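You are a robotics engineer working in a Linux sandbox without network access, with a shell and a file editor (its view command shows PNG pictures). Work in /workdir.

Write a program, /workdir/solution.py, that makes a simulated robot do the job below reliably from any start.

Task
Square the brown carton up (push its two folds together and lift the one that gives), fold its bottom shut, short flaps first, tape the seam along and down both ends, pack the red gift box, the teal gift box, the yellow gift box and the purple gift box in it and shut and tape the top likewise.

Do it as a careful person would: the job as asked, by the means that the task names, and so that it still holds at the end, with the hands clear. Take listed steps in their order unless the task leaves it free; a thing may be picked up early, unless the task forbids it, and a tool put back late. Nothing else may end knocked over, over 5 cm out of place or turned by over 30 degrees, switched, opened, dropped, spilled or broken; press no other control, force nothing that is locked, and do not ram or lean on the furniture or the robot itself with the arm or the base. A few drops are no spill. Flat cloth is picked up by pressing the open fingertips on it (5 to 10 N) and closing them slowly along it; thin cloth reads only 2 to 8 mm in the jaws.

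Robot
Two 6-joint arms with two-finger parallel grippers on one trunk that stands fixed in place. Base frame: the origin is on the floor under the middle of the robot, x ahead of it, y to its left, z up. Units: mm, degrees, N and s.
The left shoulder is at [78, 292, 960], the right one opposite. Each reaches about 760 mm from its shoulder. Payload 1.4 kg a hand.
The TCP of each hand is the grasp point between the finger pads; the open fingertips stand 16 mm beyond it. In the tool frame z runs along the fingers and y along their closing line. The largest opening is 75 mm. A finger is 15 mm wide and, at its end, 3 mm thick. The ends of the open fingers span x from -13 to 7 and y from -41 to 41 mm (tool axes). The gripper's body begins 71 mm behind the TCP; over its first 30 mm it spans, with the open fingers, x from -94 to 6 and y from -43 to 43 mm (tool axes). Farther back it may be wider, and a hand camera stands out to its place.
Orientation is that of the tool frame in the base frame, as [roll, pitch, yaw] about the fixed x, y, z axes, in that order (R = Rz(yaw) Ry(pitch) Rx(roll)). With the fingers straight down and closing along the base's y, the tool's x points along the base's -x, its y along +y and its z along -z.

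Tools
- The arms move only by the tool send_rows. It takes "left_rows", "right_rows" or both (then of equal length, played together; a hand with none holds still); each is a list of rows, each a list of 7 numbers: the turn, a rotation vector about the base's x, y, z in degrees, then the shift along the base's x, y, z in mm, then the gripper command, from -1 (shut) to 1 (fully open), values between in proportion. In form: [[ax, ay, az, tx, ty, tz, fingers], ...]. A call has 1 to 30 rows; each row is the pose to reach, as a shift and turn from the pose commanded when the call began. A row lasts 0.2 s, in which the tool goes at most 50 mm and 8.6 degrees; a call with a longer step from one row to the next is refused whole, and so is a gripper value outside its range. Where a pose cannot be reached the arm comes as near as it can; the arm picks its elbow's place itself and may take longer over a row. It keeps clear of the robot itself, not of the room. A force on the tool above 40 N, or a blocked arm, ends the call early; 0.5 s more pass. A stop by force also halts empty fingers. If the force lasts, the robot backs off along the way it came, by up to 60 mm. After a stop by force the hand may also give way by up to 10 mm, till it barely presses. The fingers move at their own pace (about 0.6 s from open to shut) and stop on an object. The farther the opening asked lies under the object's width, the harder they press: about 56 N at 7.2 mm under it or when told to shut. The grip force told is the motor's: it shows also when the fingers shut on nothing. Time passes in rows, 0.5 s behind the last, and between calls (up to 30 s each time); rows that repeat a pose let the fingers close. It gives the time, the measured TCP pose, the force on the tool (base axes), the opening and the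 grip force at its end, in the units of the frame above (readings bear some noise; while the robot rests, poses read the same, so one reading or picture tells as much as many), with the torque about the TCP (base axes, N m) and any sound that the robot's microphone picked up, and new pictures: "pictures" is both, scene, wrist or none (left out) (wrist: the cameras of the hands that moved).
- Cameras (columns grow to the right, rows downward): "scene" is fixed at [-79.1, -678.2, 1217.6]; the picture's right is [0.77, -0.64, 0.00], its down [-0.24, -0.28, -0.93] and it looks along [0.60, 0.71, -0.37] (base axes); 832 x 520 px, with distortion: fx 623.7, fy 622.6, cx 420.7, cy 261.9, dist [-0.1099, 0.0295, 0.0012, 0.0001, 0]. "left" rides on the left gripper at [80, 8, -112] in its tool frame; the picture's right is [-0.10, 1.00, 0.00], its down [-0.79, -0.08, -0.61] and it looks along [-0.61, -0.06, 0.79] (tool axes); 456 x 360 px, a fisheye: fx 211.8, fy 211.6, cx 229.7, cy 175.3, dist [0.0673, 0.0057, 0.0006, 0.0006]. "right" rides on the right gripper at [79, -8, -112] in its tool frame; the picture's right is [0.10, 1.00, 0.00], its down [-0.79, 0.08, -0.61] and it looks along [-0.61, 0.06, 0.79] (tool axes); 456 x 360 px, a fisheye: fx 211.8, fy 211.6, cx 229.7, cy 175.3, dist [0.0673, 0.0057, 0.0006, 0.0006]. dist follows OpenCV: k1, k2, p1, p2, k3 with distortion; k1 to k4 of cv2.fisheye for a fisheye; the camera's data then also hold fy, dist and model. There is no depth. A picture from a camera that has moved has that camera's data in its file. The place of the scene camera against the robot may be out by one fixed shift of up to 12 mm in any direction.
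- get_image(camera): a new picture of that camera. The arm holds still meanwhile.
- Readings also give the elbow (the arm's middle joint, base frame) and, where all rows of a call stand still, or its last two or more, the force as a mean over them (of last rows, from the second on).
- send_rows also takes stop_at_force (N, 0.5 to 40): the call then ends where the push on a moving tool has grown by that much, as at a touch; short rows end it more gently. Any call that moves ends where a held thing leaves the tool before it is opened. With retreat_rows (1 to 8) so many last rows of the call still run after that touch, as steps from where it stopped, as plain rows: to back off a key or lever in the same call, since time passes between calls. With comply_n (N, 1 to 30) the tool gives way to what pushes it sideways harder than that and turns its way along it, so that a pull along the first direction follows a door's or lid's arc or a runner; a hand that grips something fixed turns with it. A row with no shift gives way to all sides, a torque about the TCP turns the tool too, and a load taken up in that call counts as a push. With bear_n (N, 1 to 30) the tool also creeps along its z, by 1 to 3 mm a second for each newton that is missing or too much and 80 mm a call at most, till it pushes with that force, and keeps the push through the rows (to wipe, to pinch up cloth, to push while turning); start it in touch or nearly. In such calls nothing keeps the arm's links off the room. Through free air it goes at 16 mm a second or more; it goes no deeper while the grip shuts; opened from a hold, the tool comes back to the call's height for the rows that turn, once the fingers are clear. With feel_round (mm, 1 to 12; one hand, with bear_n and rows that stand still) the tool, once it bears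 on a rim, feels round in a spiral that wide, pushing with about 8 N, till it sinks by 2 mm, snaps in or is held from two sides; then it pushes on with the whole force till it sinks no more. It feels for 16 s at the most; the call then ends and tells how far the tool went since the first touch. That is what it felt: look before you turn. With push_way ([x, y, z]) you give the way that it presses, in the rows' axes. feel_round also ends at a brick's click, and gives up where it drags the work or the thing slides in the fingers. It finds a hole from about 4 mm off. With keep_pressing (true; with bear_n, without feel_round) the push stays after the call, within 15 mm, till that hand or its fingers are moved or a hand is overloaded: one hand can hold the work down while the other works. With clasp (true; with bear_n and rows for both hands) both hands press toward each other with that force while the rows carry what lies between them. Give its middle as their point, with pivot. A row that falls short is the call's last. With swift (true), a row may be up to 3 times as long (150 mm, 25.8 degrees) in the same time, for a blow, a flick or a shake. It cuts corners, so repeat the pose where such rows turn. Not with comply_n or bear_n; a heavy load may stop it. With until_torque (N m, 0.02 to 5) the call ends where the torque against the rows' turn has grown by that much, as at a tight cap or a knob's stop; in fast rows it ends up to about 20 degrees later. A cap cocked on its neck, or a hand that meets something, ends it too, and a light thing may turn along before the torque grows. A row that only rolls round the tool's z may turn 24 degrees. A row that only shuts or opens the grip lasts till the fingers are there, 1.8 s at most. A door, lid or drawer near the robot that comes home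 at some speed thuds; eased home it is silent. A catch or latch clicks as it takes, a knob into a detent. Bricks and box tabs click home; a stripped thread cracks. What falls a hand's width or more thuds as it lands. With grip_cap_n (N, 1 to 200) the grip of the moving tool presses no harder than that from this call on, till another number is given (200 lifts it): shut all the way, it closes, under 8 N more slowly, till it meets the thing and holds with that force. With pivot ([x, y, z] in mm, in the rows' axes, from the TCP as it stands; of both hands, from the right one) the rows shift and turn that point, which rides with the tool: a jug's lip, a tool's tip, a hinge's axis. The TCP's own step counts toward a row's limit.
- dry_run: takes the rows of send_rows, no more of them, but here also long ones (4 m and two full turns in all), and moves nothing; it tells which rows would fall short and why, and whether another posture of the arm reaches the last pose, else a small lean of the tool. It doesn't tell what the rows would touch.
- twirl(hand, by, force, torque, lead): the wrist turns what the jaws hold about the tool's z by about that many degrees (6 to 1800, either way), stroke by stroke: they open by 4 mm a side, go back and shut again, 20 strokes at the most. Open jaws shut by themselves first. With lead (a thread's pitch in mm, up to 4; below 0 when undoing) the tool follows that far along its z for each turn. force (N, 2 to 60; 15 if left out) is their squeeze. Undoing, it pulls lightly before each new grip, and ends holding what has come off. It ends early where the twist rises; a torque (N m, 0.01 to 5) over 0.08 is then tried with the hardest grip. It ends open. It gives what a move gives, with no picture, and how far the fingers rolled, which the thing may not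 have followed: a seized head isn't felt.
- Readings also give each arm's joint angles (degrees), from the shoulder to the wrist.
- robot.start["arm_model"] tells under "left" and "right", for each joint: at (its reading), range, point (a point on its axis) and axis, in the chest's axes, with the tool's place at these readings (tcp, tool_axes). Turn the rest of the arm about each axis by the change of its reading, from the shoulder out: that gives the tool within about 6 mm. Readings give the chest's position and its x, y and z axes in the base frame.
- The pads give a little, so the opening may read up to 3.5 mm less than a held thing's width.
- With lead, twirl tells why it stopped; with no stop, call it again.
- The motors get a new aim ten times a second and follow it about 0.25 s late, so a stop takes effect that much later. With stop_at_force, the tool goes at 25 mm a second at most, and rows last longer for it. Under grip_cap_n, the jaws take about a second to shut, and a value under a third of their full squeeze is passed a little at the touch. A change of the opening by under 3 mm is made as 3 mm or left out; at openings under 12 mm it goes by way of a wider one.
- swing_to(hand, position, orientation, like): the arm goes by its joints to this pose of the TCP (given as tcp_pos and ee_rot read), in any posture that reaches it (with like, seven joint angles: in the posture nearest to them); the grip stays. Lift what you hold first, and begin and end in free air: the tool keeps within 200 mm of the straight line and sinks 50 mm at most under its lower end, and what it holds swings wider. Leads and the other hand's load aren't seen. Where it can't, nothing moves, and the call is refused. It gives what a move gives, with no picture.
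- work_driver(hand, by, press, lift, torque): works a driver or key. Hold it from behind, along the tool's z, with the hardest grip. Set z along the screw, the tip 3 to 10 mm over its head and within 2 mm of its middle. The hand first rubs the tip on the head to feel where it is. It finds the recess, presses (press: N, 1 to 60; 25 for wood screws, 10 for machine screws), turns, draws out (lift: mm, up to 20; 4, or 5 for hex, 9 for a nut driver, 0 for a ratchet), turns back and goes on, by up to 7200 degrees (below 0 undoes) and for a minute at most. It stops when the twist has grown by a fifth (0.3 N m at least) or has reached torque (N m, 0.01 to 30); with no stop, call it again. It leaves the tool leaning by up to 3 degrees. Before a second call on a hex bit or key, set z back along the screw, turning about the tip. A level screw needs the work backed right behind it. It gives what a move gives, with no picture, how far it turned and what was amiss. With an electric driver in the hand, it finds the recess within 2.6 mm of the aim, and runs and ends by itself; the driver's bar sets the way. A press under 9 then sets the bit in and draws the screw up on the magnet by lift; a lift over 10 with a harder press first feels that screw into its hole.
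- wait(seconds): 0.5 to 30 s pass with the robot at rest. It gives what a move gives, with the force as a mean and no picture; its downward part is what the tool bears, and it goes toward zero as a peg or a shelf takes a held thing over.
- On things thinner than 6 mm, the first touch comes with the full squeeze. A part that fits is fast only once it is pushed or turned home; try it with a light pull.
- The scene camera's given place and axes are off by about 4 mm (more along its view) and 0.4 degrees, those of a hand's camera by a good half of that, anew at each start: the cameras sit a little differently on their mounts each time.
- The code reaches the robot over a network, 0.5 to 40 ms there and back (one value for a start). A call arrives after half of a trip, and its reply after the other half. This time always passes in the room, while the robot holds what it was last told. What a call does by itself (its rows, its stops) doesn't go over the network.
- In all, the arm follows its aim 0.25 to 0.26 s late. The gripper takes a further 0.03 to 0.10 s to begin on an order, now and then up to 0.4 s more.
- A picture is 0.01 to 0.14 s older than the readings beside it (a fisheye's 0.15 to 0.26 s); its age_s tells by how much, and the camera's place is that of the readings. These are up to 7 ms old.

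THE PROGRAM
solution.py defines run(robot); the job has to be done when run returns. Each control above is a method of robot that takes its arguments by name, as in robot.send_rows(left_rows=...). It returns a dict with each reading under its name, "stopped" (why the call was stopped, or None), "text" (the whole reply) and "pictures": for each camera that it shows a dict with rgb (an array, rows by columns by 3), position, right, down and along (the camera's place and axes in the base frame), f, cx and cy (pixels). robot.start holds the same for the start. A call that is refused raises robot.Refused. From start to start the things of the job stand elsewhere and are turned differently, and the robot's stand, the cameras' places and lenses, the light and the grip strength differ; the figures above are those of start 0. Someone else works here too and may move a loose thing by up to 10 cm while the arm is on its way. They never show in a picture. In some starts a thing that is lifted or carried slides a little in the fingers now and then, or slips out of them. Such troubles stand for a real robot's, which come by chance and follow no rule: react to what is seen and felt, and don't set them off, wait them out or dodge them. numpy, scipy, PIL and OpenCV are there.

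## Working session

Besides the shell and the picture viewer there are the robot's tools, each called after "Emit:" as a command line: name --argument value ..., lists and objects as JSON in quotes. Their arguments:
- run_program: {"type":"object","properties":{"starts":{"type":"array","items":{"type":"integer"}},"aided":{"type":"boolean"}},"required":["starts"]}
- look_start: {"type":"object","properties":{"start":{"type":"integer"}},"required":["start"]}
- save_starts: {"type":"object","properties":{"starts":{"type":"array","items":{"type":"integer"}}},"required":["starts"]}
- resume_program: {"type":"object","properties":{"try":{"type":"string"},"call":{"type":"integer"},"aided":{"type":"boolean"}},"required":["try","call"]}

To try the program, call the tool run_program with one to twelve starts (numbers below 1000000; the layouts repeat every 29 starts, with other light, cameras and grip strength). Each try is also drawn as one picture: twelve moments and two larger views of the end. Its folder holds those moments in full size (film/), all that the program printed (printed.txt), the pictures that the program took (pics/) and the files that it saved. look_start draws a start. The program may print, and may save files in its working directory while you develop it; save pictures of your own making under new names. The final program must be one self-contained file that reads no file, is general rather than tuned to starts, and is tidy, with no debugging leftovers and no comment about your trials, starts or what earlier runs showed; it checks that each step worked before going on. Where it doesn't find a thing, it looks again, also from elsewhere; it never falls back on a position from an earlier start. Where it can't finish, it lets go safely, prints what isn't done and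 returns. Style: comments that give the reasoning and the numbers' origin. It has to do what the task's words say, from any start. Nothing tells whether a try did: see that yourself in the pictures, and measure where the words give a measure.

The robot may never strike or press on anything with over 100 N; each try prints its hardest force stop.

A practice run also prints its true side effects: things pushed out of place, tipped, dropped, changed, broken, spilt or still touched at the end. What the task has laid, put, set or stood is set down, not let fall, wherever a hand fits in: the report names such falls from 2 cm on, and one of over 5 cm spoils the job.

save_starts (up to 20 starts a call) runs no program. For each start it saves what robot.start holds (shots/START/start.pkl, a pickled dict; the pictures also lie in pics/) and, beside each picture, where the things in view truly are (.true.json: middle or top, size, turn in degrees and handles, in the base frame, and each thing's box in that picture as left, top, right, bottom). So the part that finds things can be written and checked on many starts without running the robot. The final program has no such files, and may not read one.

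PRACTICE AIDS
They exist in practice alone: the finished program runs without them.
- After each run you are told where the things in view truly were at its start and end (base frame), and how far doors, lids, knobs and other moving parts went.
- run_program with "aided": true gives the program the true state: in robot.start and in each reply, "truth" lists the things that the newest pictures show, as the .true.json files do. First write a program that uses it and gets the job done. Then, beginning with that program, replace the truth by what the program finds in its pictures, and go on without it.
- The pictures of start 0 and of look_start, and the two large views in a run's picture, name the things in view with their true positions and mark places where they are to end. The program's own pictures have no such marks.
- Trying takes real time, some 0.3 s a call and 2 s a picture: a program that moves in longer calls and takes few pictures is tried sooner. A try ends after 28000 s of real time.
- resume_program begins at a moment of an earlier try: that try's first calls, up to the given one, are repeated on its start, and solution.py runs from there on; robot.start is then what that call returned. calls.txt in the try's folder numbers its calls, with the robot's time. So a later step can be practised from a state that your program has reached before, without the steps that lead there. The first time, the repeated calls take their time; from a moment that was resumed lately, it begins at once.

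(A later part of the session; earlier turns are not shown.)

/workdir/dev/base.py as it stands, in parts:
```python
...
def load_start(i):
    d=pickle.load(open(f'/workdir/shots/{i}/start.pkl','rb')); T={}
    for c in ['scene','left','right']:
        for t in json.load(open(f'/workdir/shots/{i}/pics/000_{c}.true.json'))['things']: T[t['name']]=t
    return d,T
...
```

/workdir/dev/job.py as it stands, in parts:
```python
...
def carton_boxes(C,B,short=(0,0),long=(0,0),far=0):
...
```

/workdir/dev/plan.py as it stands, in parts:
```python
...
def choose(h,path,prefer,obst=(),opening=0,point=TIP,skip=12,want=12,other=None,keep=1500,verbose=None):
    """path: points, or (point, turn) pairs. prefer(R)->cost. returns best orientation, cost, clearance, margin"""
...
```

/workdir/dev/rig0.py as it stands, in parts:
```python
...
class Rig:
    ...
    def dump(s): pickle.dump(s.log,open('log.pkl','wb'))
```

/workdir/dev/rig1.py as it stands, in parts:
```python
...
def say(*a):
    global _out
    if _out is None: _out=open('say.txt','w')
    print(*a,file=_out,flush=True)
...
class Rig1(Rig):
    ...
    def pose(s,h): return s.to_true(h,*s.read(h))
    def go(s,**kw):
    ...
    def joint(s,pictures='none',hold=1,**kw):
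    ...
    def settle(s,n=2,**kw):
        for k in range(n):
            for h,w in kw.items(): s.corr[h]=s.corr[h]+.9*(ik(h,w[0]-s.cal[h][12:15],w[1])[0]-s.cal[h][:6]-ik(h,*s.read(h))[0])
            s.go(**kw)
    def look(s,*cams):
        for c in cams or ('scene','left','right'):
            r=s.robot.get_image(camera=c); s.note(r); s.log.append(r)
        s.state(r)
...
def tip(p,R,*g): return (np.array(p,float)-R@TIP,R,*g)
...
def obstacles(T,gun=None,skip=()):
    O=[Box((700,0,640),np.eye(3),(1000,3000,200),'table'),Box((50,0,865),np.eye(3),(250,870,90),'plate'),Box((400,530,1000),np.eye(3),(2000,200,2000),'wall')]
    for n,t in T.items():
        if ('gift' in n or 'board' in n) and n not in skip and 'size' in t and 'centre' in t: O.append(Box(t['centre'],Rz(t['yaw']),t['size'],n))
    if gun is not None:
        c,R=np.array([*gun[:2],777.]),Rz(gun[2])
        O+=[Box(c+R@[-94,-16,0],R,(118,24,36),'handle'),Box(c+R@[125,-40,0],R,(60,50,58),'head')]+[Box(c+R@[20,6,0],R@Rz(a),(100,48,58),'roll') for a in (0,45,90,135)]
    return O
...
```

```bash
cd /workdir; cat dev/kin.py dev/base.py dev/gs.py dev/gunkin.py dev/mont.py dev/crop.py dev/fake.py dev/s.sh; cat runs/033_start20/say.txt; ls runs; ls runs/033_start20
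```

```text
from base import *
SIDE={'left':-1,'right':1}
QLO=np.array([-148,-88,2,-88,2,-118.]); QHI=np.array([173,118,175,88,178,118.])
TCP=np.array([44.,0,166.])
def chain(h,q):
    s=SIDE[h]; R=Rz(s*q[0]); p=np.array([60,-300*s,960.]); P=[p]; A=[s*R[:,2]]
    p=p+R@[20.26,0,0]; P.append(p); A.append(R[:,1])
    R=R@Ry(q[1]); p=p+R@[0,0,264]; P.append(p); A.append(R[:,1])
    R=R@Ry(q[2]); p=p+R@[-60,0,245]; P.append(p); A.append(R[:,1])
    R=R@Ry(q[3]); p=p+R@[.25,0,74.26]; P.append(p); A.append(s*R[:,0])
    R=R@Rx(s*(q[4]-90))@Rz(s*q[5]); P.append(p); A.append(s*R[:,2])
    return np.array(P),np.array(A),p+R@TCP,R
def fk(h,q): return chain(h,q)[2:]
def ik(h,p,R):
    s=SIDE[h]; c=np.asarray(p)-R@TCP-[60,-300*s,960.]
    a=np.degrees(np.arctan2(c[1],c[0])); M=Rz(-a)@R
    b=-np.degrees(np.arcsin(np.clip(M[1,2],-1,1))); t=np.degrees(np.arctan2(M[0,2],M[2,2])); g=np.degrees(np.arctan2(M[1,0],M[1,1]))
    t=(t+70)%360-70
    w=Rz(-a)@c-Ry(t)@[.25,0,74.26]-[20.26,0,0]; d=np.hypot(w[0],w[2]); l1,l2=264,np.hypot(60,245)
    ce=(d*d-l1*l1-l2*l2)/(2*l1*l2)
    e=np.arccos(np.clip(ce,-1,1)); q2=np.degrees(np.arctan2(w[0],w[2])-np.arctan2(l2*np.sin(e),l1+l2*np.cos(e)))
    q3=np.degrees(e+np.arctan2(60,245))
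    q=np.array([s*a,q2,q3,t-q2-q3,90+s*b,s*g])
    return q,min((q-QLO).min(),(QHI-q).min(),(l1+l2-d)/2)
def joints(r,h): return np.array(r[h+'_joint angles'])[[0,1,3,4,5,6]]
DOWN=np.diag([-1.,1,-1])
def rv(R): return Rot.from_matrix(R).as_rotvec(degrees=True)
def ex(v): return Rot.from_rotvec(v,degrees=True).as_matrix()
def frame(z,x):
    z=np.array(z,float); z/=np.linalg.norm(z); x=np.array(x,float); x-=z*(x@z); x/=np.linalg.norm(x)
    return np.array([x,np.cross(z,x),z]).T
import numpy as np, cv2, json, pickle
from scipy.spatial.transform import Rotation as Rot
def Rx(a): a=np.radians(a); c,s=np.cos(a),np.sin(a); return np.array([[1,0,0],[0,c,-s],[0,s,c]])
def Ry(a): a=np.radians(a); c,s=np.cos(a),np.sin(a); return np.array([[c,0,s],[0,1,0],[-s,0,c]])
def Rz(a): a=np.radians(a); c,s=np.cos(a),np.sin(a); return np.array([[c,-s,0],[s,c,0],[0,0,1]])
def rpy(e): return Rz(e[2])@Ry(e[1])@Rx(e[0])
def camR(c):
    R=np.array([c['right'],c['down'],c['along']],float).T
    u,_,v=np.linalg.svd(R); return u@v
def project(c,P,R=None,p=None):
    R=camR(c) if R is None else R; p=np.array(c['position']) if p is None else p
    X=(np.asarray(P,float)-p)@R; d=c['dist']
    if c['model']=='fisheye':
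        r=np.hypot(X[...,0],X[...,1])+1e-9; t=np.arctan2(r,X[...,2]); t2=t*t
        s=t*(1+t2*(d[0]+t2*(d[1]+t2*(d[2]+t2*d[3]))))/r
        x,y=X[...,0]*s,X[...,1]*s
    else:
        a,b=X[...,0]/X[...,2],X[...,1]/X[...,2]; r2=a*a+b*b; k=1+r2*(d[0]+r2*(d[1]+r2*d[4]))
        x=a*k+2*d[2]*a*b+d[3]*(r2+2*a*a); y=b*k+d[2]*(r2+2*b*b)+2*d[3]*a*b
    return np.stack([c['f']*x+c['cx'],c['fy']*y+c['cy']],-1)
def rays(c,uv,R=None):
    R=camR(c) if R is None else R
    uv=np.asarray(uv,float); x=(uv[...,0]-c['cx'])/c['f']; y=(uv[...,1]-c['cy'])/c['fy']; d=c['dist']
    if c['model']=='fisheye':
        td=np.hypot(x,y)+1e-9; t=td.copy()
        for _ in range(12):
            t2=t*t; t=td/(1+t2*(d[0]+t2*(d[1]+t2*(d[2]+t2*d[3]))))
        v=np.stack([x/td*np.sin(t),y/td*np.sin(t),np.cos(t)],-1)
    else:
        a,b=x.copy(),y.copy()
        for _ in range(10):
            r2=a*a+b*b; k=1+r2*(d[0]+r2*(d[1]+r2*d[4]))
            a,b=(x-2*d[2]*a*b-d[3]*(r2+2*a*a))/k,(y-d[2]*(r2+2*b*b)-2*d[3]*a*b)/k
        v=np.stack([a,b,np.ones_like(a)],-1); v/=np.linalg.norm(v,axis=-1,keepdims=True)
    return v@R.T
def on_plane(c,uv,z,R=None,p=None):
    p=np.array(c['position']) if p is None else p
    v=rays(c,uv,R); return p+v*((z-p[2])/v[...,2])[...,None]
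def ortho(c,z,x0,x1,y0,y1,s=1.0,img=None):
    "top view: image up = +x, left = +y"
    xs=np.arange(x1,x0,-1/s); ys=np.arange(y1,y0,-1/s)
    P=np.stack(np.broadcast_arrays(xs[:,None],ys[None,:],z),-1)
    uv=project(c,P).astype(np.float32)
    return cv2.remap(c['rgb'] if img is None else img,uv[...,0],uv[...,1],cv2.INTER_CUBIC)
def load_start(i):
    d=pickle.load(open(f'/workdir/shots/{i}/start.pkl','rb')); T={}
    for c in ['scene','left','right']:
        for t in json.load(open(f'/workdir/shots/{i}/pics/000_{c}.true.json'))['things']: T[t['name']]=t
    return d,T
def load_pic(path):
    c=json.load(open(path[:-4]+'.json')); c['rgb']=cv2.imread(path)[...,::-1].copy(); return c
def save(name,rgb): cv2.imwrite('/workdir/dev/'+name,np.ascontiguousarray(rgb[...,::-1]))
from gunkin import *
O=obstacles({})
K=[(-123,-55,-3),(-123,0,-3),(-110,13,5),(0,13,30),(110,13,58),(123,0,58),(123,-55,60),(123,-55,25)]
def score(G,c,az,H,h='right'):
    d=Rz(az)[:,0]; W=[tool(G,np.array([*c,H+z])+d*t,d,Z,90-ph) for t,z,ph in K]
    C,r,q,m=body(h,np.array([w[0] for w in W]),np.array([w[1] for w in W]),20); return min(m.min(),clearance(C,r,O).min())
for typ,betas in ((-1,(0,20,35,50)),(1,(-20,0,20))):
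  for beta in betas:
    G=grasp(beta,typ); print('type',typ,'beta',beta)
    for cy in (-100,-200):
      row=[]
      for cx in (400,450,500,550,600):
        s=[(min(score(G,(cx,cy),az,921),score(G,(cx,cy),az,845)),az) for az in range(0,360,10)]; ok=[a for m,a in s if m>4]
        row.append(f'{cx}:{max(s)[0]:.0f}@{max(s)[1]}'+(f'[{ok[0]}-{ok[-1]}]' if ok else ''))
      print('  ',cy,*row)
from rig1 import *
def grasp(beta,typ,x=-62):
    cb,sb=np.cos(np.radians(beta)),np.sin(np.radians(beta))
    return frame((sb,0,-cb),typ*np.array([cb,0,sb])),np.array([x,-17,-6.])-[141,-50,0]
def tool(G,P,d,n,al):
    Rt,pt=G; c,s=np.cos(np.radians(al)),np.sin(np.radians(al)); X=-(d*c+n*s); Y=n*c-d*s; Rg=np.array([X,Y,np.cross(X,Y)]).T
    return P+Rg@pt,Rg@Rt
import sys,glob,cv2,numpy as np,os
# usage: mont.py RUN cam(s)|film [from] [to] [cols] [width]
run=sorted(glob.glob('/workdir/runs/*'))[-1] if sys.argv[1]=='L' else glob.glob(f'/workdir/runs/{int(sys.argv[1]):03d}_*')[0]
cams=sys.argv[2].split(','); a=int(sys.argv[3]) if len(sys.argv)>3 else 0; b=int(sys.argv[4]) if len(sys.argv)>4 else 9999
cols=int(sys.argv[5]) if len(sys.argv)>5 else 4; W=int(sys.argv[6]) if len(sys.argv)>6 else 456
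fs=sorted(glob.glob(run+'/film/*.png')) if cams==['film'] else [f for f in sorted(glob.glob(run+'/pics/*.png')) if os.path.basename(f)[:-4].split('_')[1] in cams]
fs=[f for f in fs if a<=int(os.path.basename(f).split('_')[0])<=b]
H=int(W*(.79 if 'scene' not in cams and cams!=['film'] else .66)); ims=[]
for f in fs:
    im=cv2.imread(f); k=min(W/im.shape[1],H/im.shape[0]); im=cv2.resize(im,None,fx=k,fy=k,interpolation=cv2.INTER_AREA if k<1 else cv2.INTER_CUBIC)[:H,:W]
    if os.environ.get('GAMMA'): im=(255*(im/255.)**float(os.environ['GAMMA'])).astype(np.uint8)
    o=np.zeros((H,W,3),np.uint8); o[:im.shape[0],:im.shape[1]]=im; cv2.putText(o,os.path.basename(f)[:-4],(3,15),0,.5,(0,255,0),1); ims.append(o)
while len(ims)%cols: ims.append(np.zeros_like(ims[0]))
cv2.imwrite('/workdir/dev/z.png',np.vstack([np.hstack(ims[k:k+cols]) for k in range(0,len(ims),cols)])); print(run,len(fs))
import sys,glob,cv2,numpy as np,os
# usage: crop.py RUN cam x0 x1 y0 y1 scale cols [from to]
run=sorted(glob.glob('/workdir/runs/*'))[-1] if sys.argv[1]=='L' else glob.glob(f'/workdir/runs/{int(sys.argv[1]):03d}_*')[0]
x0,x1,y0,y1=map(int,sys.argv[3:7]); k=float(sys.argv[7]); cols=int(sys.argv[8]); a,b=map(int,sys.argv[9:11]) if len(sys.argv)>9 else (1,9999); ims=[]
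for f in sorted(glob.glob(f'{run}/pics/*_{sys.argv[2]}.png')):
    n=int(os.path.basename(f).split('_')[0])
    if a<=n<=b: im=cv2.resize(cv2.imread(f)[y0:y1,x0:x1],None,fx=k,fy=k,interpolation=cv2.INTER_CUBIC if k>1 else cv2.INTER_AREA); im=(255*(im/255.)**.85).astype(np.uint8); cv2.putText(im,str(n),(3,15),0,.5,(0,255,0),1); ims.append(im)
print(len(ims))
while len(ims)%cols: ims.append(np.zeros_like(ims[0]))
cv2.imwrite('/workdir/dev/z.png',np.vstack([np.hstack(ims[k:k+cols]) for k in range(0,len(ims),cols)]))
"kinematic stand-in for the robot: checks reach of an experiment script without the simulator"
import sys,importlib.util,os; sys.path.insert(0,'/workdir/dev')
from rig1 import *
import rig0,rig1
rig0.Rig.keep=lambda s:None; rig0.Rig.dump=lambda s:None; rig1._out=sys.stdout
class F:
    def __init__(s):
        s.start=dict(load_start(20)[0]); s.p={h:(np.array(s.start[h+'_tcp_pos']),rpy(s.start[h+'_ee_rot'])) for h in SIDE}; s.r=dict(s.start)
    def send_rows(s,left_rows=None,right_rows=None,**k):
        r=dict(s.r); r['stopped']=None; r['text']=''
        for h,rows in (('left',left_rows),('right',right_rows)):
            if rows:
                for w in rows:
                    p,R=s.p[h][0]+w[3:6],ex(w[:3])@s.p[h][1]; q,m=ik(h,p,R)
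                    if m<0: print('ROW OUT',h,p,q)
                s.p[h]=(p,R); r[h+'_tcp_pos']=list(p); r[h+'_ee_rot']=list(Rot.from_matrix(R).as_euler('xyz',degrees=True)); r[h+'_joint angles']=[q[0],q[1],0,*q[2:]]; r[h+'_opening']=(w[6]+1)*37.5
        s.r=r; return r
    def wait(s,seconds): return s.r
    def get_image(s,camera): return {'pictures':s.start['pictures'],'truth':[]}
sp=importlib.util.spec_from_file_location('sol','/workdir/solution.py'); m=importlib.util.module_from_spec(sp); sp.loader.exec_module(m); os.chdir('/tmp'); m.run(F())
cat $(ls -d /workdir/runs/* | tail -1)/say.txt | sed -E 's/ ?[A-Z]{3}=-?0\.[0-9]//g; s/ ?(BW|LW)=[0-9.]+//g' | uniq
state restored
60 171.8 l(380,148,982) F(1,0,0) o0 r(381,-327,985) F(-1,1,-1) o0  
4.374151973948244 0 0 1
61 177.1 r(357,-157,971) F(-1,0,-1) o38  
62 178.6 r(366,-156,912) F(2,0,-1) o38  
63 179.5 r(368,-156,911) F(0,-1,0) o38  
64 181.2 r(403,-154,898) F(2,-1,-1) o38  
65 183.3 r(405,-152,910) F(0,2,-2) o7  
    BBF=-5.4 BTF=0.0 BW=88.8 FBF=-0.0 FTF=1.8 LBF=0.1 LTF=0.0 LW=91.2 RBF=-1.0 RTF=-0.0 RW=91.2 [ 509 -142  744]y-83.0t2
67 186.3 r(428,-151,1008) F(0,1,1) o3  
    BBF=-3.3 BTF=0.0 BW=89.3 FBF=-0.0 LBF=0.1 LTF=0.0 LW=90.7 RBF=-1.0 RTF=-0.0 RW=90.7 [ 417 -152  818]y-83.0t39
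69 188.8 r(478,-154,1017) F(7,2,3) o3  
    BBF=-1.6 BTF=0.0 BW=89.7 FBF=-0.0 FTF=1.9 LBF=0.1 LTF=0.0 LW=90.3 RBF=-1.0 RTF=-0.0 RW=90.3 [ 374 -165  858]y-83.0t69
71 191.1 r(528,-150,995) F(2,0,-1) o3  
    BBF=9.5 BTF=0.0 BW=90.5 FBF=-0.0 FTF=1.9 LBF=0.1 RBF=-1.0 RTF=-0.0 RW=89.5 [ 402 -162  865]y-83.0t82
73 193.5 r(568,-146,977) F(5,2,-4) o3  
    BBF=16.1 BTF=5.9 BW=91.6 FBF=-0.0 FTF=-0.2 LBF=0.1 RBF=-1.0 RTF=-0.0 RW=88.4 [ 430 -158  866]y-82.0t90
75 195.0 r(581,-144,952) F(4,2,2) o37  
76 196.5 r(594,-138,992) F(2,1,2) o37  
    BBF=2.0 BTF=0.2 BW=91.6 FBF=-0.0 FTF=0.5 LBF=0.1 RBF=-1.0 RTF=-0.0 RW=88.4 [ 422 -159  866]y-82.0t90 [ 792 -147  873]y-74.0t0
003_start0
004_start4
005_start4
006_start13
007_start13
008_start20
009_start20
010_start20
011_start20
012_start20
013_start20
014_start20
015_start20
016_start20
017_start20
018_start13
018_start4
019_start20
020_start20
021_start20
022_start20
023_start20
024_start20
025_start20
026_start20
027_start20
028_start20
029_start20
030_start20
031_start20
032_start20
033_start20
calls.txt
film
film.png
log.pkl
pics
printed.txt
say.txt
solution.py
```

View /workdir/start0/pics/000_scene.png

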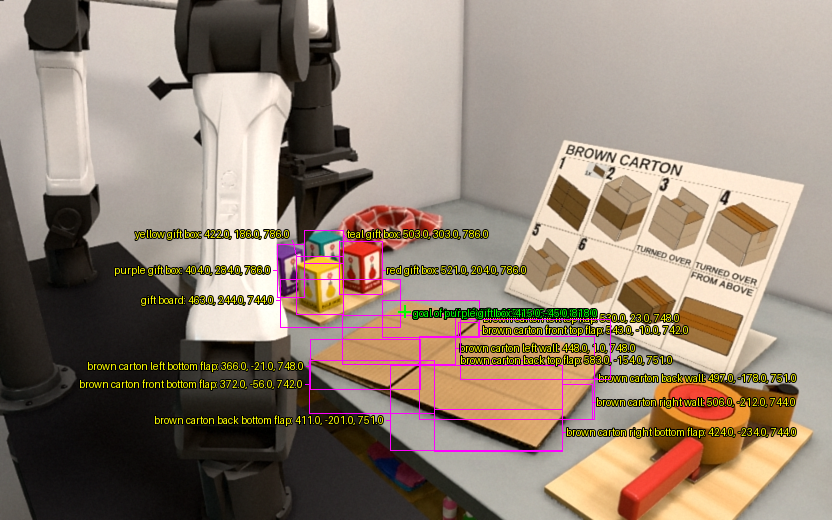

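```bash
cd /workdir; ls runs/033_start20/pics | tail -8; tail -5 runs/033_start20/calls.txt; python3 - <<'E'
import pickle,sys
sys.path.insert(0,'dev')
L=pickle.load(open('runs/033_start20/log.pkl','rb'))
for t in L[-1]['truth']: print({k:v for k,v in t.items() if k!='box'})
E
```

```text
100_scene.json
100_scene.png
102_scene.json
102_scene.png
104_scene.json
104_scene.png
107_scene.json
107_scene.png
73 193.5 s send_rows
74 193.5 s get_image
75 195.0 s send_rows
76 196.5 s send_rows
77 196.5 s get_image
{'name': 'brown carton', 'centre': [422.0, -159.0, 866.0], 'size': [220.0, 101.0, 4.0], 'yaw': -82.0, 'tilt': 90, 'foot_top_z': [816.0, 917.0]}
{'name': 'red gift box', 'centre': [484.0, 79.0, 786.0], 'size': [54.0, 54.0, 76.0], 'yaw': 95.0, 'tilt': 0, 'foot_top_z': [748.0, 824.0]}
{'name': 'brown carton inside', 'top': [498.0, -148.0, 911.0], 'size': [208.0, 138.0], 'yaw': -82.0}
{'name': 'teal gift box', 'centre': [492.0, 170.0, 786.0], 'size': [54.0, 54.0, 76.0], 'yaw': 82.0, 'tilt': 0, 'foot_top_z': [748.0, 824.0]}
{'name': 'yellow gift box', 'centre': [385.0, 77.0, 786.0], 'size': [54.0, 54.0, 76.0], 'yaw': 84.0, 'tilt': 0, 'foot_top_z': [748.0, 824.0]}
{'name': 'purple gift box', 'centre': [393.0, 177.0, 786.0], 'size': [54.0, 54.0, 76.0], 'yaw': 91.0, 'tilt': 0, 'foot_top_z': [748.0, 824.0]}
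{'name': 'brown carton back bottom flap', 'centre': [574.0, -141.0, 955.0], 'handles': [[578.0, -177.0, 985.0]], 'moves': 'turns', 'axis': [0.14, -0.99, 0.0], 'pivot': [575.0, -141.0, 917.0], 'now': 2.0, 'shut_open': [90.0, 0.0]}
{'name': 'brown carton back wall', 'centre': [575.0, -141.0, 866.0], 'moves': 'turns', 'axis': [0.0, 0.0, 1.0], 'pivot': [589.0, -250.0, 866.0], 'now': 91.6, 'shut_open': [90.0, 0.0]}
{'name': 'brown carton left bottom flap', 'centre': [483.0, -40.0, 951.0], 'handles': [[506.0, -37.0, 981.0]], 'moves': 'turns', 'axis': [0.99, 0.12, 0.0], 'pivot': [483.0, -40.0, 913.0], 'now': 0.1, 'shut_open': [90.0, 0.0]}
{'name': 'brown carton right bottom flap', 'centre': [515.0, -262.0, 951.0], 'handles': [[491.0, -265.0, 981.0]], 'moves': 'turns', 'axis': [-0.99, -0.12, 0.0], 'pivot': [515.0, -261.0, 913.0], 'now': -1.0, 'shut_open': [90.0, 0.0]}
{'name': 'brown carton front bottom flap', 'centre': [422.0, -159.0, 955.0], 'handles': [[417.0, -124.0, 985.0]], 'moves': 'turns', 'axis': [-0.14, 0.99, 0.0], 'pivot': [422.0, -159.0, 917.0], 'now': -0.0, 'shut_open': [90.0, 0.0]}
{'name': 'brown carton right wall', 'centre': [515.0, -261.0, 866.0], 'moves': 'turns', 'axis': [0.0, 0.0, 1.0], 'pivot': [440.0, -268.0, 866.0], 'now': 88.4, 'shut_open': [90.0, 0.0]}
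{'name': 'brown carton back top flap', 'centre': [575.0, -141.0, 778.0], 'handles': [[575.0, -141.0, 748.0]], 'moves': 'turns', 'axis': [-0.14, 0.99, 0.0], 'pivot': [575.0, -141.0, 816.0], 'now': 0.2, 'shut_open': [90.0, 0.0]}
{'name': 'brown carton right top flap', 'centre': [515.0, -261.0, 782.0], 'handles': [[515.0, -261.0, 752.0]], 'moves': 'turns', 'axis': [0.99, 0.12, 0.0], 'pivot': [515.0, -261.0, 820.0], 'now': -0.0, 'shut_open': [90.0, 0.0]}
{'name': 'carton leaflet', 'centre': [792.0, -147.0, 873.0], 'size': [420.0, 193.0, 265.0], 'yaw': -74.0, 'tilt': 0, 'foot_top_z': [740.0, 1005.0]}
{'name': 'brown carton front top flap', 'centre': [423.0, -159.0, 778.0], 'handles': [[423.0, -159.0, 748.0]], 'moves': 'turns', 'axis': [0.14, -0.99, 0.0], 'pivot': [422.0, -159.0, 816.0], 'now': 0.5, 'shut_open': [90.0, 0.0]}
```

```bash
cd /workdir; f=$(ls runs/033_start20/pics/*scene.png | tail -1); cp $f dev/z.png
```

```text
(no output)
```

View /workdir/dev/z.png

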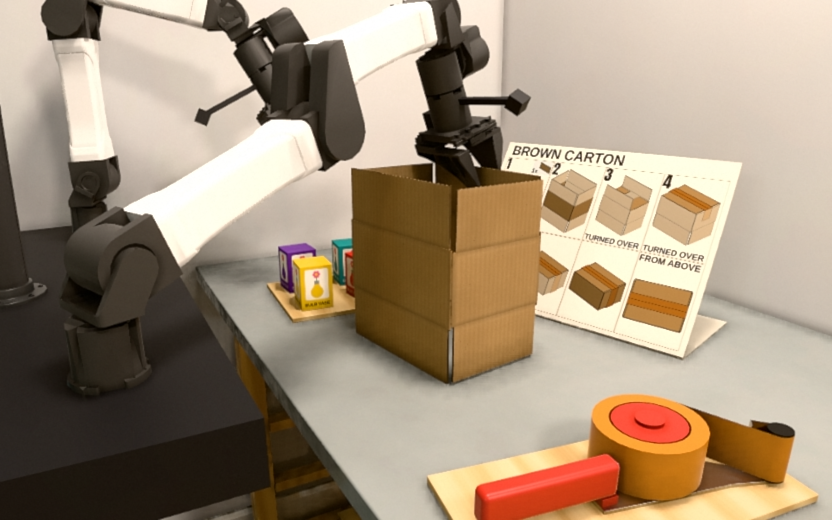

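```bash
cd /workdir; cat >> dev/job.py <<'E'
def fold_short(g,C,U,O,stops=((45,0),(90,0),(120,0),(135,8)),r=58,turn=.2):
    N=np.cross(Z,U); B=np.array([U,Z,N]).T; K=carton_boxes(C,B); R={}
    T=lambda s,t:ex(-N*s*t)
    pt=lambda s,t,out=3,r=r:C+s*U*111.75+Z*46.7+T(s,t)@(Z*r+s*U*(1.75+out))
    for h,s in SIDE.items():
        path=[(pt(s,t),T(s,-t*turn).T.T if 0 else ex(N*s*-t*turn)) for t in (0,60,100,135)]
        mid=Box(C-s*U*150+Z*200,B,(300,800,600))
        R[h],*e=choose(h,path,lambda G:(ang(G[:,:,2],-Z-s*U*.9))**2/100,O+[mid,K[1,'long',1],K[1,'long',-1],K['wall','short',s]],want=12); say(h,(np.array([U,N,Z])@R[h]).T[[0,2]].round(2).tolist(),np.round(e))
    at=lambda t,out=1,dz=0:{h:tip(pt(s,t,out)+Z*dz,ex(-N*s*t*turn)@R[h],-1) for h,s in SIDE.items()}
    seq=lambda L:{h:[w[h] for w in L] for h in SIDE}
    g.joint(**at(0,25,70)); g.go(**at(0,22),step=20); g.settle(1,**at(0,22)); t0=0
    for t1,wait in stops:
        g.go(**seq([at(t) for t in np.linspace(t0,t1,2+abs(t1-t0)//15)]),step=12,hold=1+5*wait); g.look('scene'); t0=t1
    return at,seq
E
cat > solution.py <<'E'
import sys; sys.path.insert(0,'/workdir/dev')
from job import *
def run(robot):
    g=Rig1(robot,20); g.n0=76
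    O=obstacles(load_start(20)[1],(460,-529,-10)); C=np.array([498.5,-150,866]); U=Rz(-82)[:,0]
    p,R=g.pose('right'); g.go(right=(p+[-10,0,70],R))
    at,seq=fold_short(g,C,U,O,stops=((45,0),(90,0),(120,0),(135,0),(145,5)))
    g.go(**seq([at(t) for t in (120,90,60)]),step=12); g.look('scene'); g.go(**at(60,1,70)); g.look('scene')
    g.dump()
E
OMP_NUM_THREADS=1 python3 dev/fake.py
```

```text
eased right 12.0
77 0.0 r(284,-166,1033) F(-1,1,0) o75  
left [[-0.56, 0.05, -0.83], [0.82, 0.14, -0.55]] [ 3. 12. 12.]
right [[0.38, -0.61, -0.69], [-0.69, 0.31, -0.66]] [ 4. 11. 12.]
eased right 7.0
78 0.0 l(479,-13,1041) F(0,1,0) o0 r(518,-287,1041) F(-1,1,0) o0  
79 0.0 l(480,-16,971) F(0,1,0) o0 r(517,-284,971) F(-1,1,0) o0  
80 0.0 l(480,-16,971) F(0,1,0) o0 r(517,-284,971) F(-1,1,0) o0  
81 0.0 l(488,-78,956) F(0,1,0) o0 r(509,-222,956) F(-1,1,0) o0  
    
83 0.0 l(491,-97,915) F(0,1,0) o0 r(506,-203,915) F(-1,1,0) o0  
    
85 0.0 l(490,-90,886) F(0,1,0) o0 r(507,-210,886) F(-1,1,0) o0  
    
87 0.0 l(489,-82,874) F(0,1,0) o0 r(508,-218,874) F(-1,1,0) o0  
    
89 0.0 l(488,-75,867) F(0,1,0) o0 r(509,-225,867) F(-1,1,0) o0  
    
91 0.0 l(490,-88,944) F(0,1,0) o0 r(507,-212,944) F(-1,1,0) o0  
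    
eased left 0.0
93 0.0 l(490,-88,1014) F(0,1,0) o0 r(507,-212,1014) F(-1,1,0) o0  
    
```

Emit:
resume_program --try "runs/033_start20" --call 76 --aided true

```text
start 20: the program ran to its end; ended at 223 s after 18 calls; force stops 0; side effects: none; picture: runs/034_start20/film.png
truly, at the start (base frame, mm): red gift box middle [485.0, 70.0, 786.0], turned 89.0 degrees; brown carton inside top [358.0, -156.0, 818.0], turned -84.0 degrees; teal gift box middle [492.0, 170.0, 786.0], turned 82.0 degrees; yellow gift box middle [385.0, 77.0, 786.0], turned 84.0 degrees; purple gift box middle [393.0, 177.0, 786.0], turned 91.0 degrees; brown carton left bottom flap middle [314.0, -126.0, 748.0], turned to 0.0 degrees (shut 90.0, open 0.0); brown carton front bottom flap middle [314.0, -161.0, 742.0], turned to 0.0 degrees (shut 90.0, open 0.0); brown carton left wall middle [399.0, -117.0, 748.0], turned to 2.0 degrees (shut 90.0, open 0.0); brown carton back bottom flap middle [331.0, -310.0, 751.0], turned to 0.0 degrees (shut 90.0, open 0.0); brown carton back wall middle [419.0, -301.0, 751.0], turned to 178.0 degrees (shut 90.0, open 0.0); brown carton right bottom flap middle [338.0, -345.0, 744.0], turned to -0.0 degrees (shut 90.0, open 0.0); brown carton left top flap middle [483.0, -107.0, 748.0], turned to 0.0 degrees (shut 90.0, open 0.0); brown carton front top flap middle [491.0, -142.0, 742.0], turned to 0.0 degrees (shut 90.0, open 0.0); brown carton right wall middle [423.0, -336.0, 744.0], turned to 2.0 degrees (shut 90.0, open 0.0); gift board middle [439.0, 123.0, 744.0], turned 86.0 degrees; brown carton back top flap middle [507.0, -291.0, 751.0], turned to 0.0 degrees (shut 90.0, open 0.0)
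truly, at the end (base frame, mm): brown carton middle [430.0, -159.0, 866.0], turned -81.0 degrees; red gift box middle [484.0, 79.0, 786.0], turned 95.0 degrees; brown carton inside top [506.0, -147.0, 911.0], turned -81.0 degrees; teal gift box middle [492.0, 170.0, 786.0], turned 82.0 degrees; yellow gift box middle [385.0, 77.0, 786.0], turned 84.0 degrees; purple gift box middle [393.0, 177.0, 786.0], turned 91.0 degrees; brown carton right bottom flap middle [519.0, -223.0, 922.0], turned to 77.5 degrees (shut 90.0, open 0.0); brown carton left bottom flap middle [494.0, -75.0, 926.0], turned to 70.8 degrees (shut 90.0, open 0.0); brown carton front bottom flap middle [430.0, -159.0, 955.0], turned to -0.0 degrees (shut 90.0, open 0.0); brown carton back bottom flap middle [582.0, -140.0, 955.0], turned to 1.3 degrees (shut 90.0, open 0.0); brown carton right wall middle [523.0, -260.0, 866.0], turned to 88.2 degrees (shut 90.0, open 0.0); brown carton left wall middle [490.0, -39.0, 866.0], turned to 88.2 degrees (shut 90.0, open 0.0); brown carton back wall middle [583.0, -140.0, 866.0], turned to 91.8 degrees (shut 90.0, open 0.0); brown carton right top flap middle [523.0, -260.0, 782.0], turned to -0.0 degrees (shut 90.0, open 0.0); brown carton left top flap middle [490.0, -39.0, 782.0], turned to 0.0 degrees (shut 90.0, open 0.0); brown carton front top flap middle [430.0, -159.0, 778.0], turned to -0.5 degrees (shut 90.0, open 0.0)
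truly, parts that move: brown carton left bottom flap turns from 90 (shut) to 0 (open) degrees: 0 at the start, 0 to 120.3 on the way, 70.8 at the end; brown carton front bottom flap turns from 90 (shut) to 0 (open) degrees: 0 at the start, 0 to 0 on the way, -0 at the end; brown carton left wall turns from 90 (shut) to 0 (open) degrees: 2 at the start, 2 to 92.2 on the way, 88.2 at the end; brown carton back bottom flap turns from 90 (shut) to 0 (open) degrees: 0 at the start, -5.4 to 16.1 on the way, 1.3 at the end; brown carton back wall turns from 90 (shut) to 0 (open) degrees: 178 at the start, 87.8 to 178 on the way, 91.8 at the end; brown carton right bottom flap turns from 90 (shut) to 0 (open) degrees: -0 at the start, -1 to 131.6 on the way, 77.5 at the end; brown carton left top flap turns from 90 (shut) to 0 (open) degrees: 0 at the start, 0 to 0 on the way, 0 at the end; brown carton front top flap turns from 90 (shut) to 0 (open) degrees: 0 at the start, -0.8 to 2.4 on the way, -0.5 at the end
```

```bash
cd /workdir; sh dev/s.sh; python3 dev/crop.py L scene 200 700 0 420 0.8 4
```

```text
state restored
eased right 9.0
77 197.9 r(608,-129,1029) F(-5,-2,0) o37  
left [[-0.56, 0.05, -0.83], [0.82, 0.14, -0.55]] [ 3. 12. 12.]
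right [[0.38, -0.61, -0.69], [-0.69, 0.31, -0.66]] [ 4. 11. 12.]
eased right 7.0
78 203.3 l(479,-10,1047) F(2,-1,1) o0 r(522,-285,1042) F(-3,2,-2) o0  
79 204.9 l(482,-15,982) F(0,0,-2) o0 r(518,-282,979) F(2,0,0) o0  
80 205.8 l(480,-16,970) F(1,0,0) o0 r(518,-284,969) F(-1,1,-1) o0  
81 208.3 l(496,-57,954) F(-2,-3,-4) o0 r(519,-247,956) F(-2,6,-3) o0  
    BBF=1.3 LBF=29.6 RBF=21.8 RW=88.3 [ 429 -159  866]y-81.0t90
83 210.1 l(500,-81,929) F(3,-5,-3) o0 r(518,-221,927) F(0,4,-4) o0  
    BBF=1.3 BTF=1.5 LBF=73.6 RBF=78.7 RW=88.3 [ 430 -159  866]y-81.0t90
85 211.7 l(502,-95,909) F(3,-3,-2) o0 r(517,-210,903) F(0,2,-5) o0  
    BBF=1.3 BTF=1.6 LBF=99.6 RBF=109.3 RW=88.2 [ 430 -159  866]y-81.0t90
87 213.0 l(501,-97,896) F(1,1,-2) o0 r(513,-207,885) F(-1,-2,-3) o0  
    BBF=1.3 BTF=1.6 LBF=111.1 RBF=123.4 RW=88.2 [ 430 -159  866]y-81.0t90
89 219.2 l(498,-92,887) F(0,2,-3) o0 r(513,-213,878) F(1,-2,-2) o0  
    BBF=1.3 BTF=1.3 LBF=120.3 RBF=131.6 RW=88.2 [ 430 -159  866]y-81.0t90
91 221.7 l(491,-91,937) F(-1,2,-1) o0 r(506,-211,943) F(2,0,1) o0  
    BBF=1.3 BTF=1.3 LBF=70.8 RBF=77.5 RW=88.2 [ 430 -159  866]y-81.0t90
eased left 0.0
93 223.0 l(493,-92,1021) F(0,1,-2) o0 r(508,-212,1013) F(3,-1,2) o0  
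    BBF=1.3 BTF=1.3 LBF=70.8 RBF=77.5 RW=88.2 [ 430 -159  866]y-81.0t90 [ 792 -147  873]y-74.0t0
7
```

View /workdir/dev/z.png

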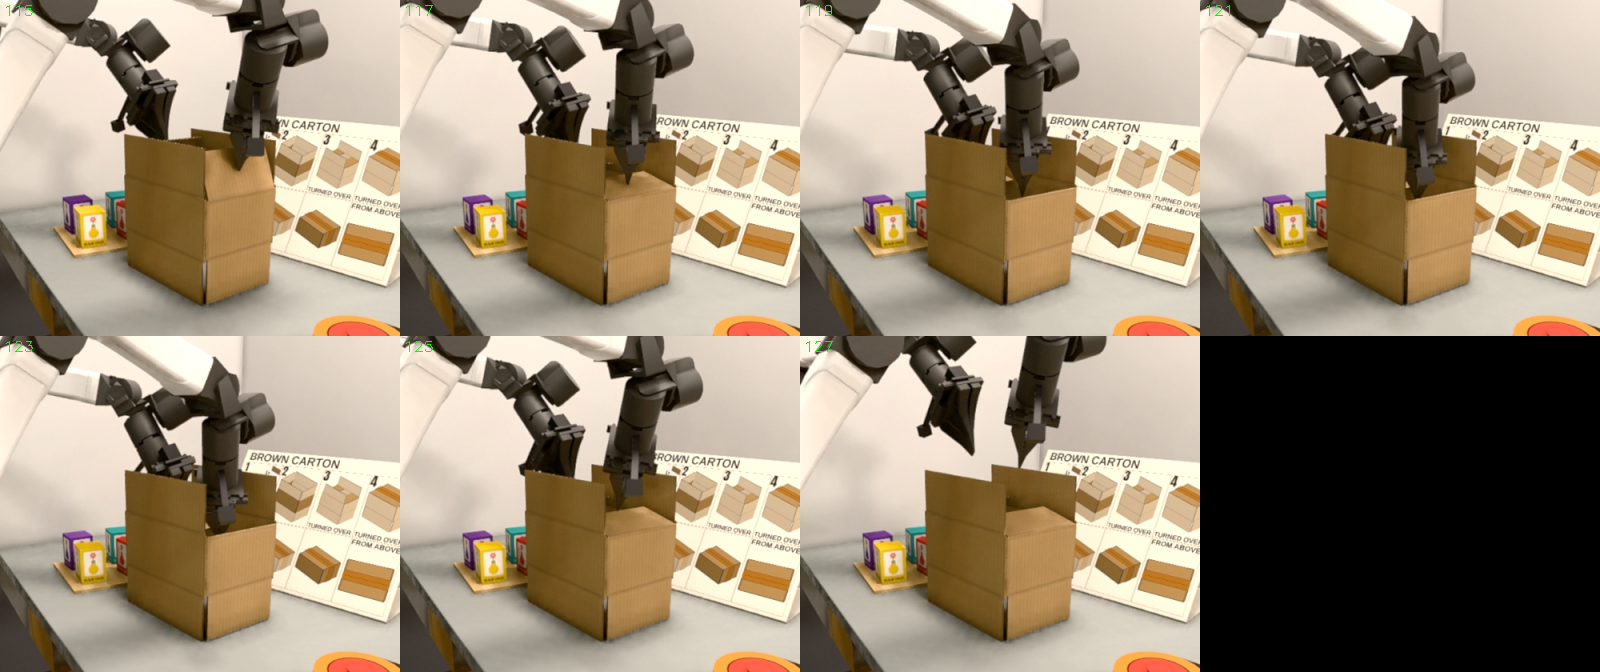

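```bash
cd /workdir
cat >> dev/job.py <<'E'
def fold_long(g,C,U,O,stops=((20,0),(45,0),(70,0),(95,3)),r=58,turn=.2,F=4):
    N=np.cross(Z,U); B=np.array([U,Z,N]).T; K=carton_boxes(C,B); best=None
    T=lambda s,t:ex(U*s*t)
    pt=lambda s,t,out=3:C+s*N*76.75+Z*50.7+T(s,t)@(Z*r+s*N*(1.75+out))
    for w in (1,-1):
        R={}; cost=0
        for h,s in SIDE.items():
            path=[(pt(s*w,t,o),T(s*w,t*turn)) for t,o in ((0,20),(0,3),(45,3),(90,3))]
            R[h],*e=choose(h,path,lambda G:(ang(G[:,:,2],-Z-s*U*.5-s*w*N*.6))**2/100,O+[K[1,'long',s*w]],want=6,skip=4); say(h,(np.array([U,N,Z])@R[h]).T[[0,2]].round(2).tolist(),np.round(e)); cost+=e[0]
        if best is None or cost<best[0]: best=(cost,w,R)
    _,w,R=best
    at=lambda t,out=1,dz=0,f=0:{h:tip(pt(s*w,t,out)+Z*dz,T(s*w,t*turn)@R[h],-1,-T(s*w,t)@N*s*w*f) for h,s in SIDE.items()}
    seq=lambda L:{h:[w[h] for w in L] for h in SIDE}
    g.joint(**at(0,22,60)); g.go(**at(0,20),step=20); g.settle(1,**at(0,20)); t0=0
    for t1,wait in stops:
        g.go(**seq([at(t,f=F) for t in np.linspace(t0,t1,2+abs(t1-t0)//15)]),step=8,hold=1+5*wait); g.look('scene'); t0=t1
    return at,seq
E
cat > solution.py <<'E'
import sys; sys.path.insert(0,'/workdir/dev')
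from job import *
def run(robot):
    g=Rig1(robot,20); g.n0=85
    O=obstacles(load_start(20)[1],(460,-529,-10)); C=np.array([506,-149.5,866]); U=Rz(-81.5)[:,0]
    g.go(**{h:(g.aim[h][0]+Z*120+s*U*10,g.aim[h][1]) for h,s in SIDE.items()},step=20); g.look('scene')
    at,seq=fold_long(g,C,U,O)
    g.go(**seq([at(t) for t in (70,45)]),step=12); g.look('scene'); g.go(**at(45,1,70)); g.look('scene')
    g.dump()
E
OMP_NUM_THREADS=1 python3 dev/fake.py
```

```text
eased left 26.0
eased right 23.0
86 0.0 l(252,87,1123) F(0,1,0) o75 r(295,-176,1083) F(-1,1,0) o75  
    
left [[0.1, -0.73, -0.67], [0.5, 0.62, -0.6]] [ 4.  2. 13.]
right [[0.8, 0.51, -0.31], [-0.51, 0.31, -0.8]] [34. -5.  9.]
left [[-0.37, 0.89, -0.25], [0.81, 0.18, -0.56]] [38. -5.  5.]
right [[0.88, -0.03, -0.47], [-0.4, 0.49, -0.78]] [ 1.  4. 34.]
eased right 4.0
88 0.0 l(407,-164,1035) F(0,1,0) o0 r(605,-135,1035) F(-1,1,0) o0  
89 0.0 l(409,-164,975) F(0,1,0) o0 r(603,-135,975) F(-1,1,0) o0  
90 0.0 l(409,-164,975) F(0,1,0) o0 r(603,-135,975) F(-1,1,0) o0  
91 0.0 l(467,-143,968) F(0,1,0) o0 r(537,-144,951) F(-1,1,0) o0  
    
93 0.0 l(479,-137,940) F(0,1,0) o0 r(515,-149,930) F(-1,1,0) o0  
    
95 0.0 l(481,-136,909) F(0,1,0) o0 r(504,-153,906) F(-1,1,0) o0  
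    
97 0.0 l(472,-139,880) F(0,1,0) o0 r(506,-154,885) F(-1,1,0) o0  
    
99 0.0 l(469,-155,960) F(0,1,0) o0 r(543,-144,960) F(-1,1,0) o0  
    
eased left 3.0
101 0.0 l(469,-155,1030) F(0,1,0) o0 r(543,-144,1030) F(-1,1,0) o0  
    
```

```bash
cd /workdir; sed -i 's/turn=.2,F=4/turn=.2,F=2.5/' dev/job.py
```

```text
(no output)
```

Emit:
resume_program --try "runs/034_start20" --call 85 --aided true

```text
start 20: the program ran to its end; ended at 239 s after 17 calls; force stops 0; side effects: none; picture: runs/035_start20/film.png
truly, at the start (base frame, mm): red gift box middle [485.0, 70.0, 786.0], turned 89.0 degrees; brown carton inside top [358.0, -156.0, 818.0], turned -84.0 degrees; teal gift box middle [492.0, 170.0, 786.0], turned 82.0 degrees; yellow gift box middle [385.0, 77.0, 786.0], turned 84.0 degrees; purple gift box middle [393.0, 177.0, 786.0], turned 91.0 degrees; brown carton left bottom flap middle [314.0, -126.0, 748.0], turned to 0.0 degrees (shut 90.0, open 0.0); brown carton front bottom flap middle [314.0, -161.0, 742.0], turned to 0.0 degrees (shut 90.0, open 0.0); brown carton left wall middle [399.0, -117.0, 748.0], turned to 2.0 degrees (shut 90.0, open 0.0); brown carton back bottom flap middle [331.0, -310.0, 751.0], turned to 0.0 degrees (shut 90.0, open 0.0); brown carton back wall middle [419.0, -301.0, 751.0], turned to 178.0 degrees (shut 90.0, open 0.0); brown carton right bottom flap middle [338.0, -345.0, 744.0], turned to -0.0 degrees (shut 90.0, open 0.0); brown carton left top flap middle [483.0, -107.0, 748.0], turned to 0.0 degrees (shut 90.0, open 0.0); brown carton front top flap middle [491.0, -142.0, 742.0], turned to 0.0 degrees (shut 90.0, open 0.0); brown carton right wall middle [423.0, -336.0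, 744.0], turned to 2.0 degrees (shut 90.0, open 0.0); gift board middle [439.0, 123.0, 744.0], turned 86.0 degrees; brown carton back top flap middle [507.0, -291.0, 751.0], turned to 0.0 degrees (shut 90.0, open 0.0)
truly, at the end (base frame, mm): brown carton middle [417.0, -184.0, 866.0], turned -85.0 degrees; red gift box middle [484.0, 79.0, 786.0], turned 95.0 degrees; brown carton inside top [494.0, -177.0, 911.0], turned -85.0 degrees; teal gift box middle [492.0, 170.0, 786.0], turned 82.0 degrees; yellow gift box middle [385.0, 77.0, 786.0], turned 84.0 degrees; purple gift box middle [393.0, 177.0, 786.0], turned 91.0 degrees; brown carton back bottom flap middle [568.0, -172.0, 955.0], turned to 3.3 degrees (shut 90.0, open 0.0); brown carton front bottom flap middle [418.0, -184.0, 955.0], turned to 1.5 degrees (shut 90.0, open 0.0); brown carton left bottom flap middle [486.0, -96.0, 938.0], turned to 50.2 degrees (shut 90.0, open 0.0); brown carton right bottom flap middle [501.0, -258.0, 935.0], turned to 55.9 degrees (shut 90.0, open 0.0); brown carton back wall middle [570.0, -172.0, 866.0], turned to 90.6 degrees (shut 90.0, open 0.0); brown carton left wall middle [484.0, -67.0, 866.0], turned to 89.4 degrees (shut 90.0, open 0.0); brown carton right wall middle [504.0, -289.0, 866.0], turned to 89.4 degrees (shut 90.0, open 0.0); brown carton back top flap middle [571.0, -172.0, 778.0], turned to -0.3 degrees (shut 90.0, open 0.0); brown carton front top flap middle [418.0, -184.0, 778.0], turned to 1.4 degrees (shut 90.0, open 0.0); brown carton left top flap middle [484.0, -67.0, 782.0], turned to 0.0 degrees (shut 90.0, open 0.0)
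truly, parts that move: brown carton left bottom flap turns from 90 (shut) to 0 (open) degrees: 0 at the start, 0 to 99.6 on the way, 50.2 at the end; brown carton front bottom flap turns from 90 (shut) to 0 (open) degrees: 0 at the start, 0 to 3.9 on the way, 1.5 at the end; brown carton left wall turns from 90 (shut) to 0 (open) degrees: 2 at the start, 2 to 89.7 on the way, 89.4 at the end; brown carton back bottom flap turns from 90 (shut) to 0 (open) degrees: 0 at the start, 0 to 4.3 on the way, 3.3 at the end; brown carton back wall turns from 90 (shut) to 0 (open) degrees: 178 at the start, 90.3 to 178 on the way, 90.6 at the end; brown carton right bottom flap turns from 90 (shut) to 0 (open) degrees: -0 at the start, -1 to 109.3 on the way, 55.9 at the end; brown carton left top flap turns from 90 (shut) to 0 (open) degrees: 0 at the start, 0 to 0 on the way, 0 at the end; brown carton front top flap turns from 90 (shut) to 0 (open) degrees: 0 at the start, -0.8 to 1.4 on the way, 1.4 at the end
```

```bash
cd /workdir; sh dev/s.sh; python3 dev/crop.py L scene 200 700 0 420 0.8 4
```

```text
state restored
eased left 9.0
86 213.8 l(502,-90,1028) F(2,0,0) o0 r(519,-218,1024) F(4,0,3) o0  
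    BBF=1.3 LBF=50.4 RBF=56.0 RW=87.8 [ 429 -160  866]y-81.0t90
left [[0.1, -0.73, -0.67], [0.5, 0.62, -0.6]] [ 4.  2. 13.]
right [[0.8, 0.51, -0.31], [-0.51, 0.31, -0.8]] [34. -5.  9.]
left [[-0.37, 0.89, -0.25], [0.81, 0.18, -0.56]] [38. -5.  5.]
right [[0.88, -0.03, -0.47], [-0.4, 0.49, -0.78]] [ 1.  4. 34.]
eased right 4.0
88 222.0 l(408,-165,1037) F(-2,2,-1) o0 r(607,-135,1049) F(5,0,2) o0  
89 223.6 l(410,-165,983) F(0,1,0) o0 r(604,-134,982) F(-6,-1,-4) o0  
90 224.5 l(409,-165,976) F(1,-2,0) o0 r(604,-134,976) F(-4,0,-2) o0  
91 227.0 l(420,-174,973) F(12,-5,0) o0 r(583,-139,980) F(-9,-2,-1) o0  
    BBF=4.3 FBF=3.9 FTF=1.0 LBF=50.3 RBF=56.0 RW=89.7 [ 417 -168  866]y-81.0t90
93 229.0 l(419,-182,973) F(15,-4,-4) o0 r(577,-144,987) F(-14,-2,-4) o0  
    BBF=4.3 BTF=1.3 FBF=3.9 LBF=50.4 RBF=56.0 RW=89.7 [ 418 -177  866]y-80.0t90
95 230.7 l(404,-186,955) F(20,0,-8) o0 r(583,-164,990) F(-22,0,-3) o0  
    BBF=3.5 FBF=1.5 LBF=50.3 RBF=55.9 RW=89.3 [ 421 -186  866]y-83.0t90
97 235.5 l(386,-190,940) F(24,-5,-10) o0 r(586,-174,991) F(-26,0,-3) o0  
    BBF=2.7 FBF=1.6 LBF=50.3 RBF=55.9 RW=88.6 [ 423 -191  866]y-85.0t90
99 237.6 l(420,-188,969) F(10,1,-4) o0 r(582,-164,990) F(-6,3,4) o0  
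    BBF=4.3 FBF=3.9 FTF=1.4 LBF=50.3 RBF=55.9 RW=89.7 [ 421 -185  867]y-85.0t90
eased left 3.0
101 238.9 l(442,-170,1035) F(8,-2,0) o0 r(562,-160,1027) F(-3,2,2) o0  
    BBF=3.3 FBF=1.5 FTF=1.4 LBF=50.2 RBF=55.9 RW=89.4 [ 417 -184  866]y-85.0t90
7
```

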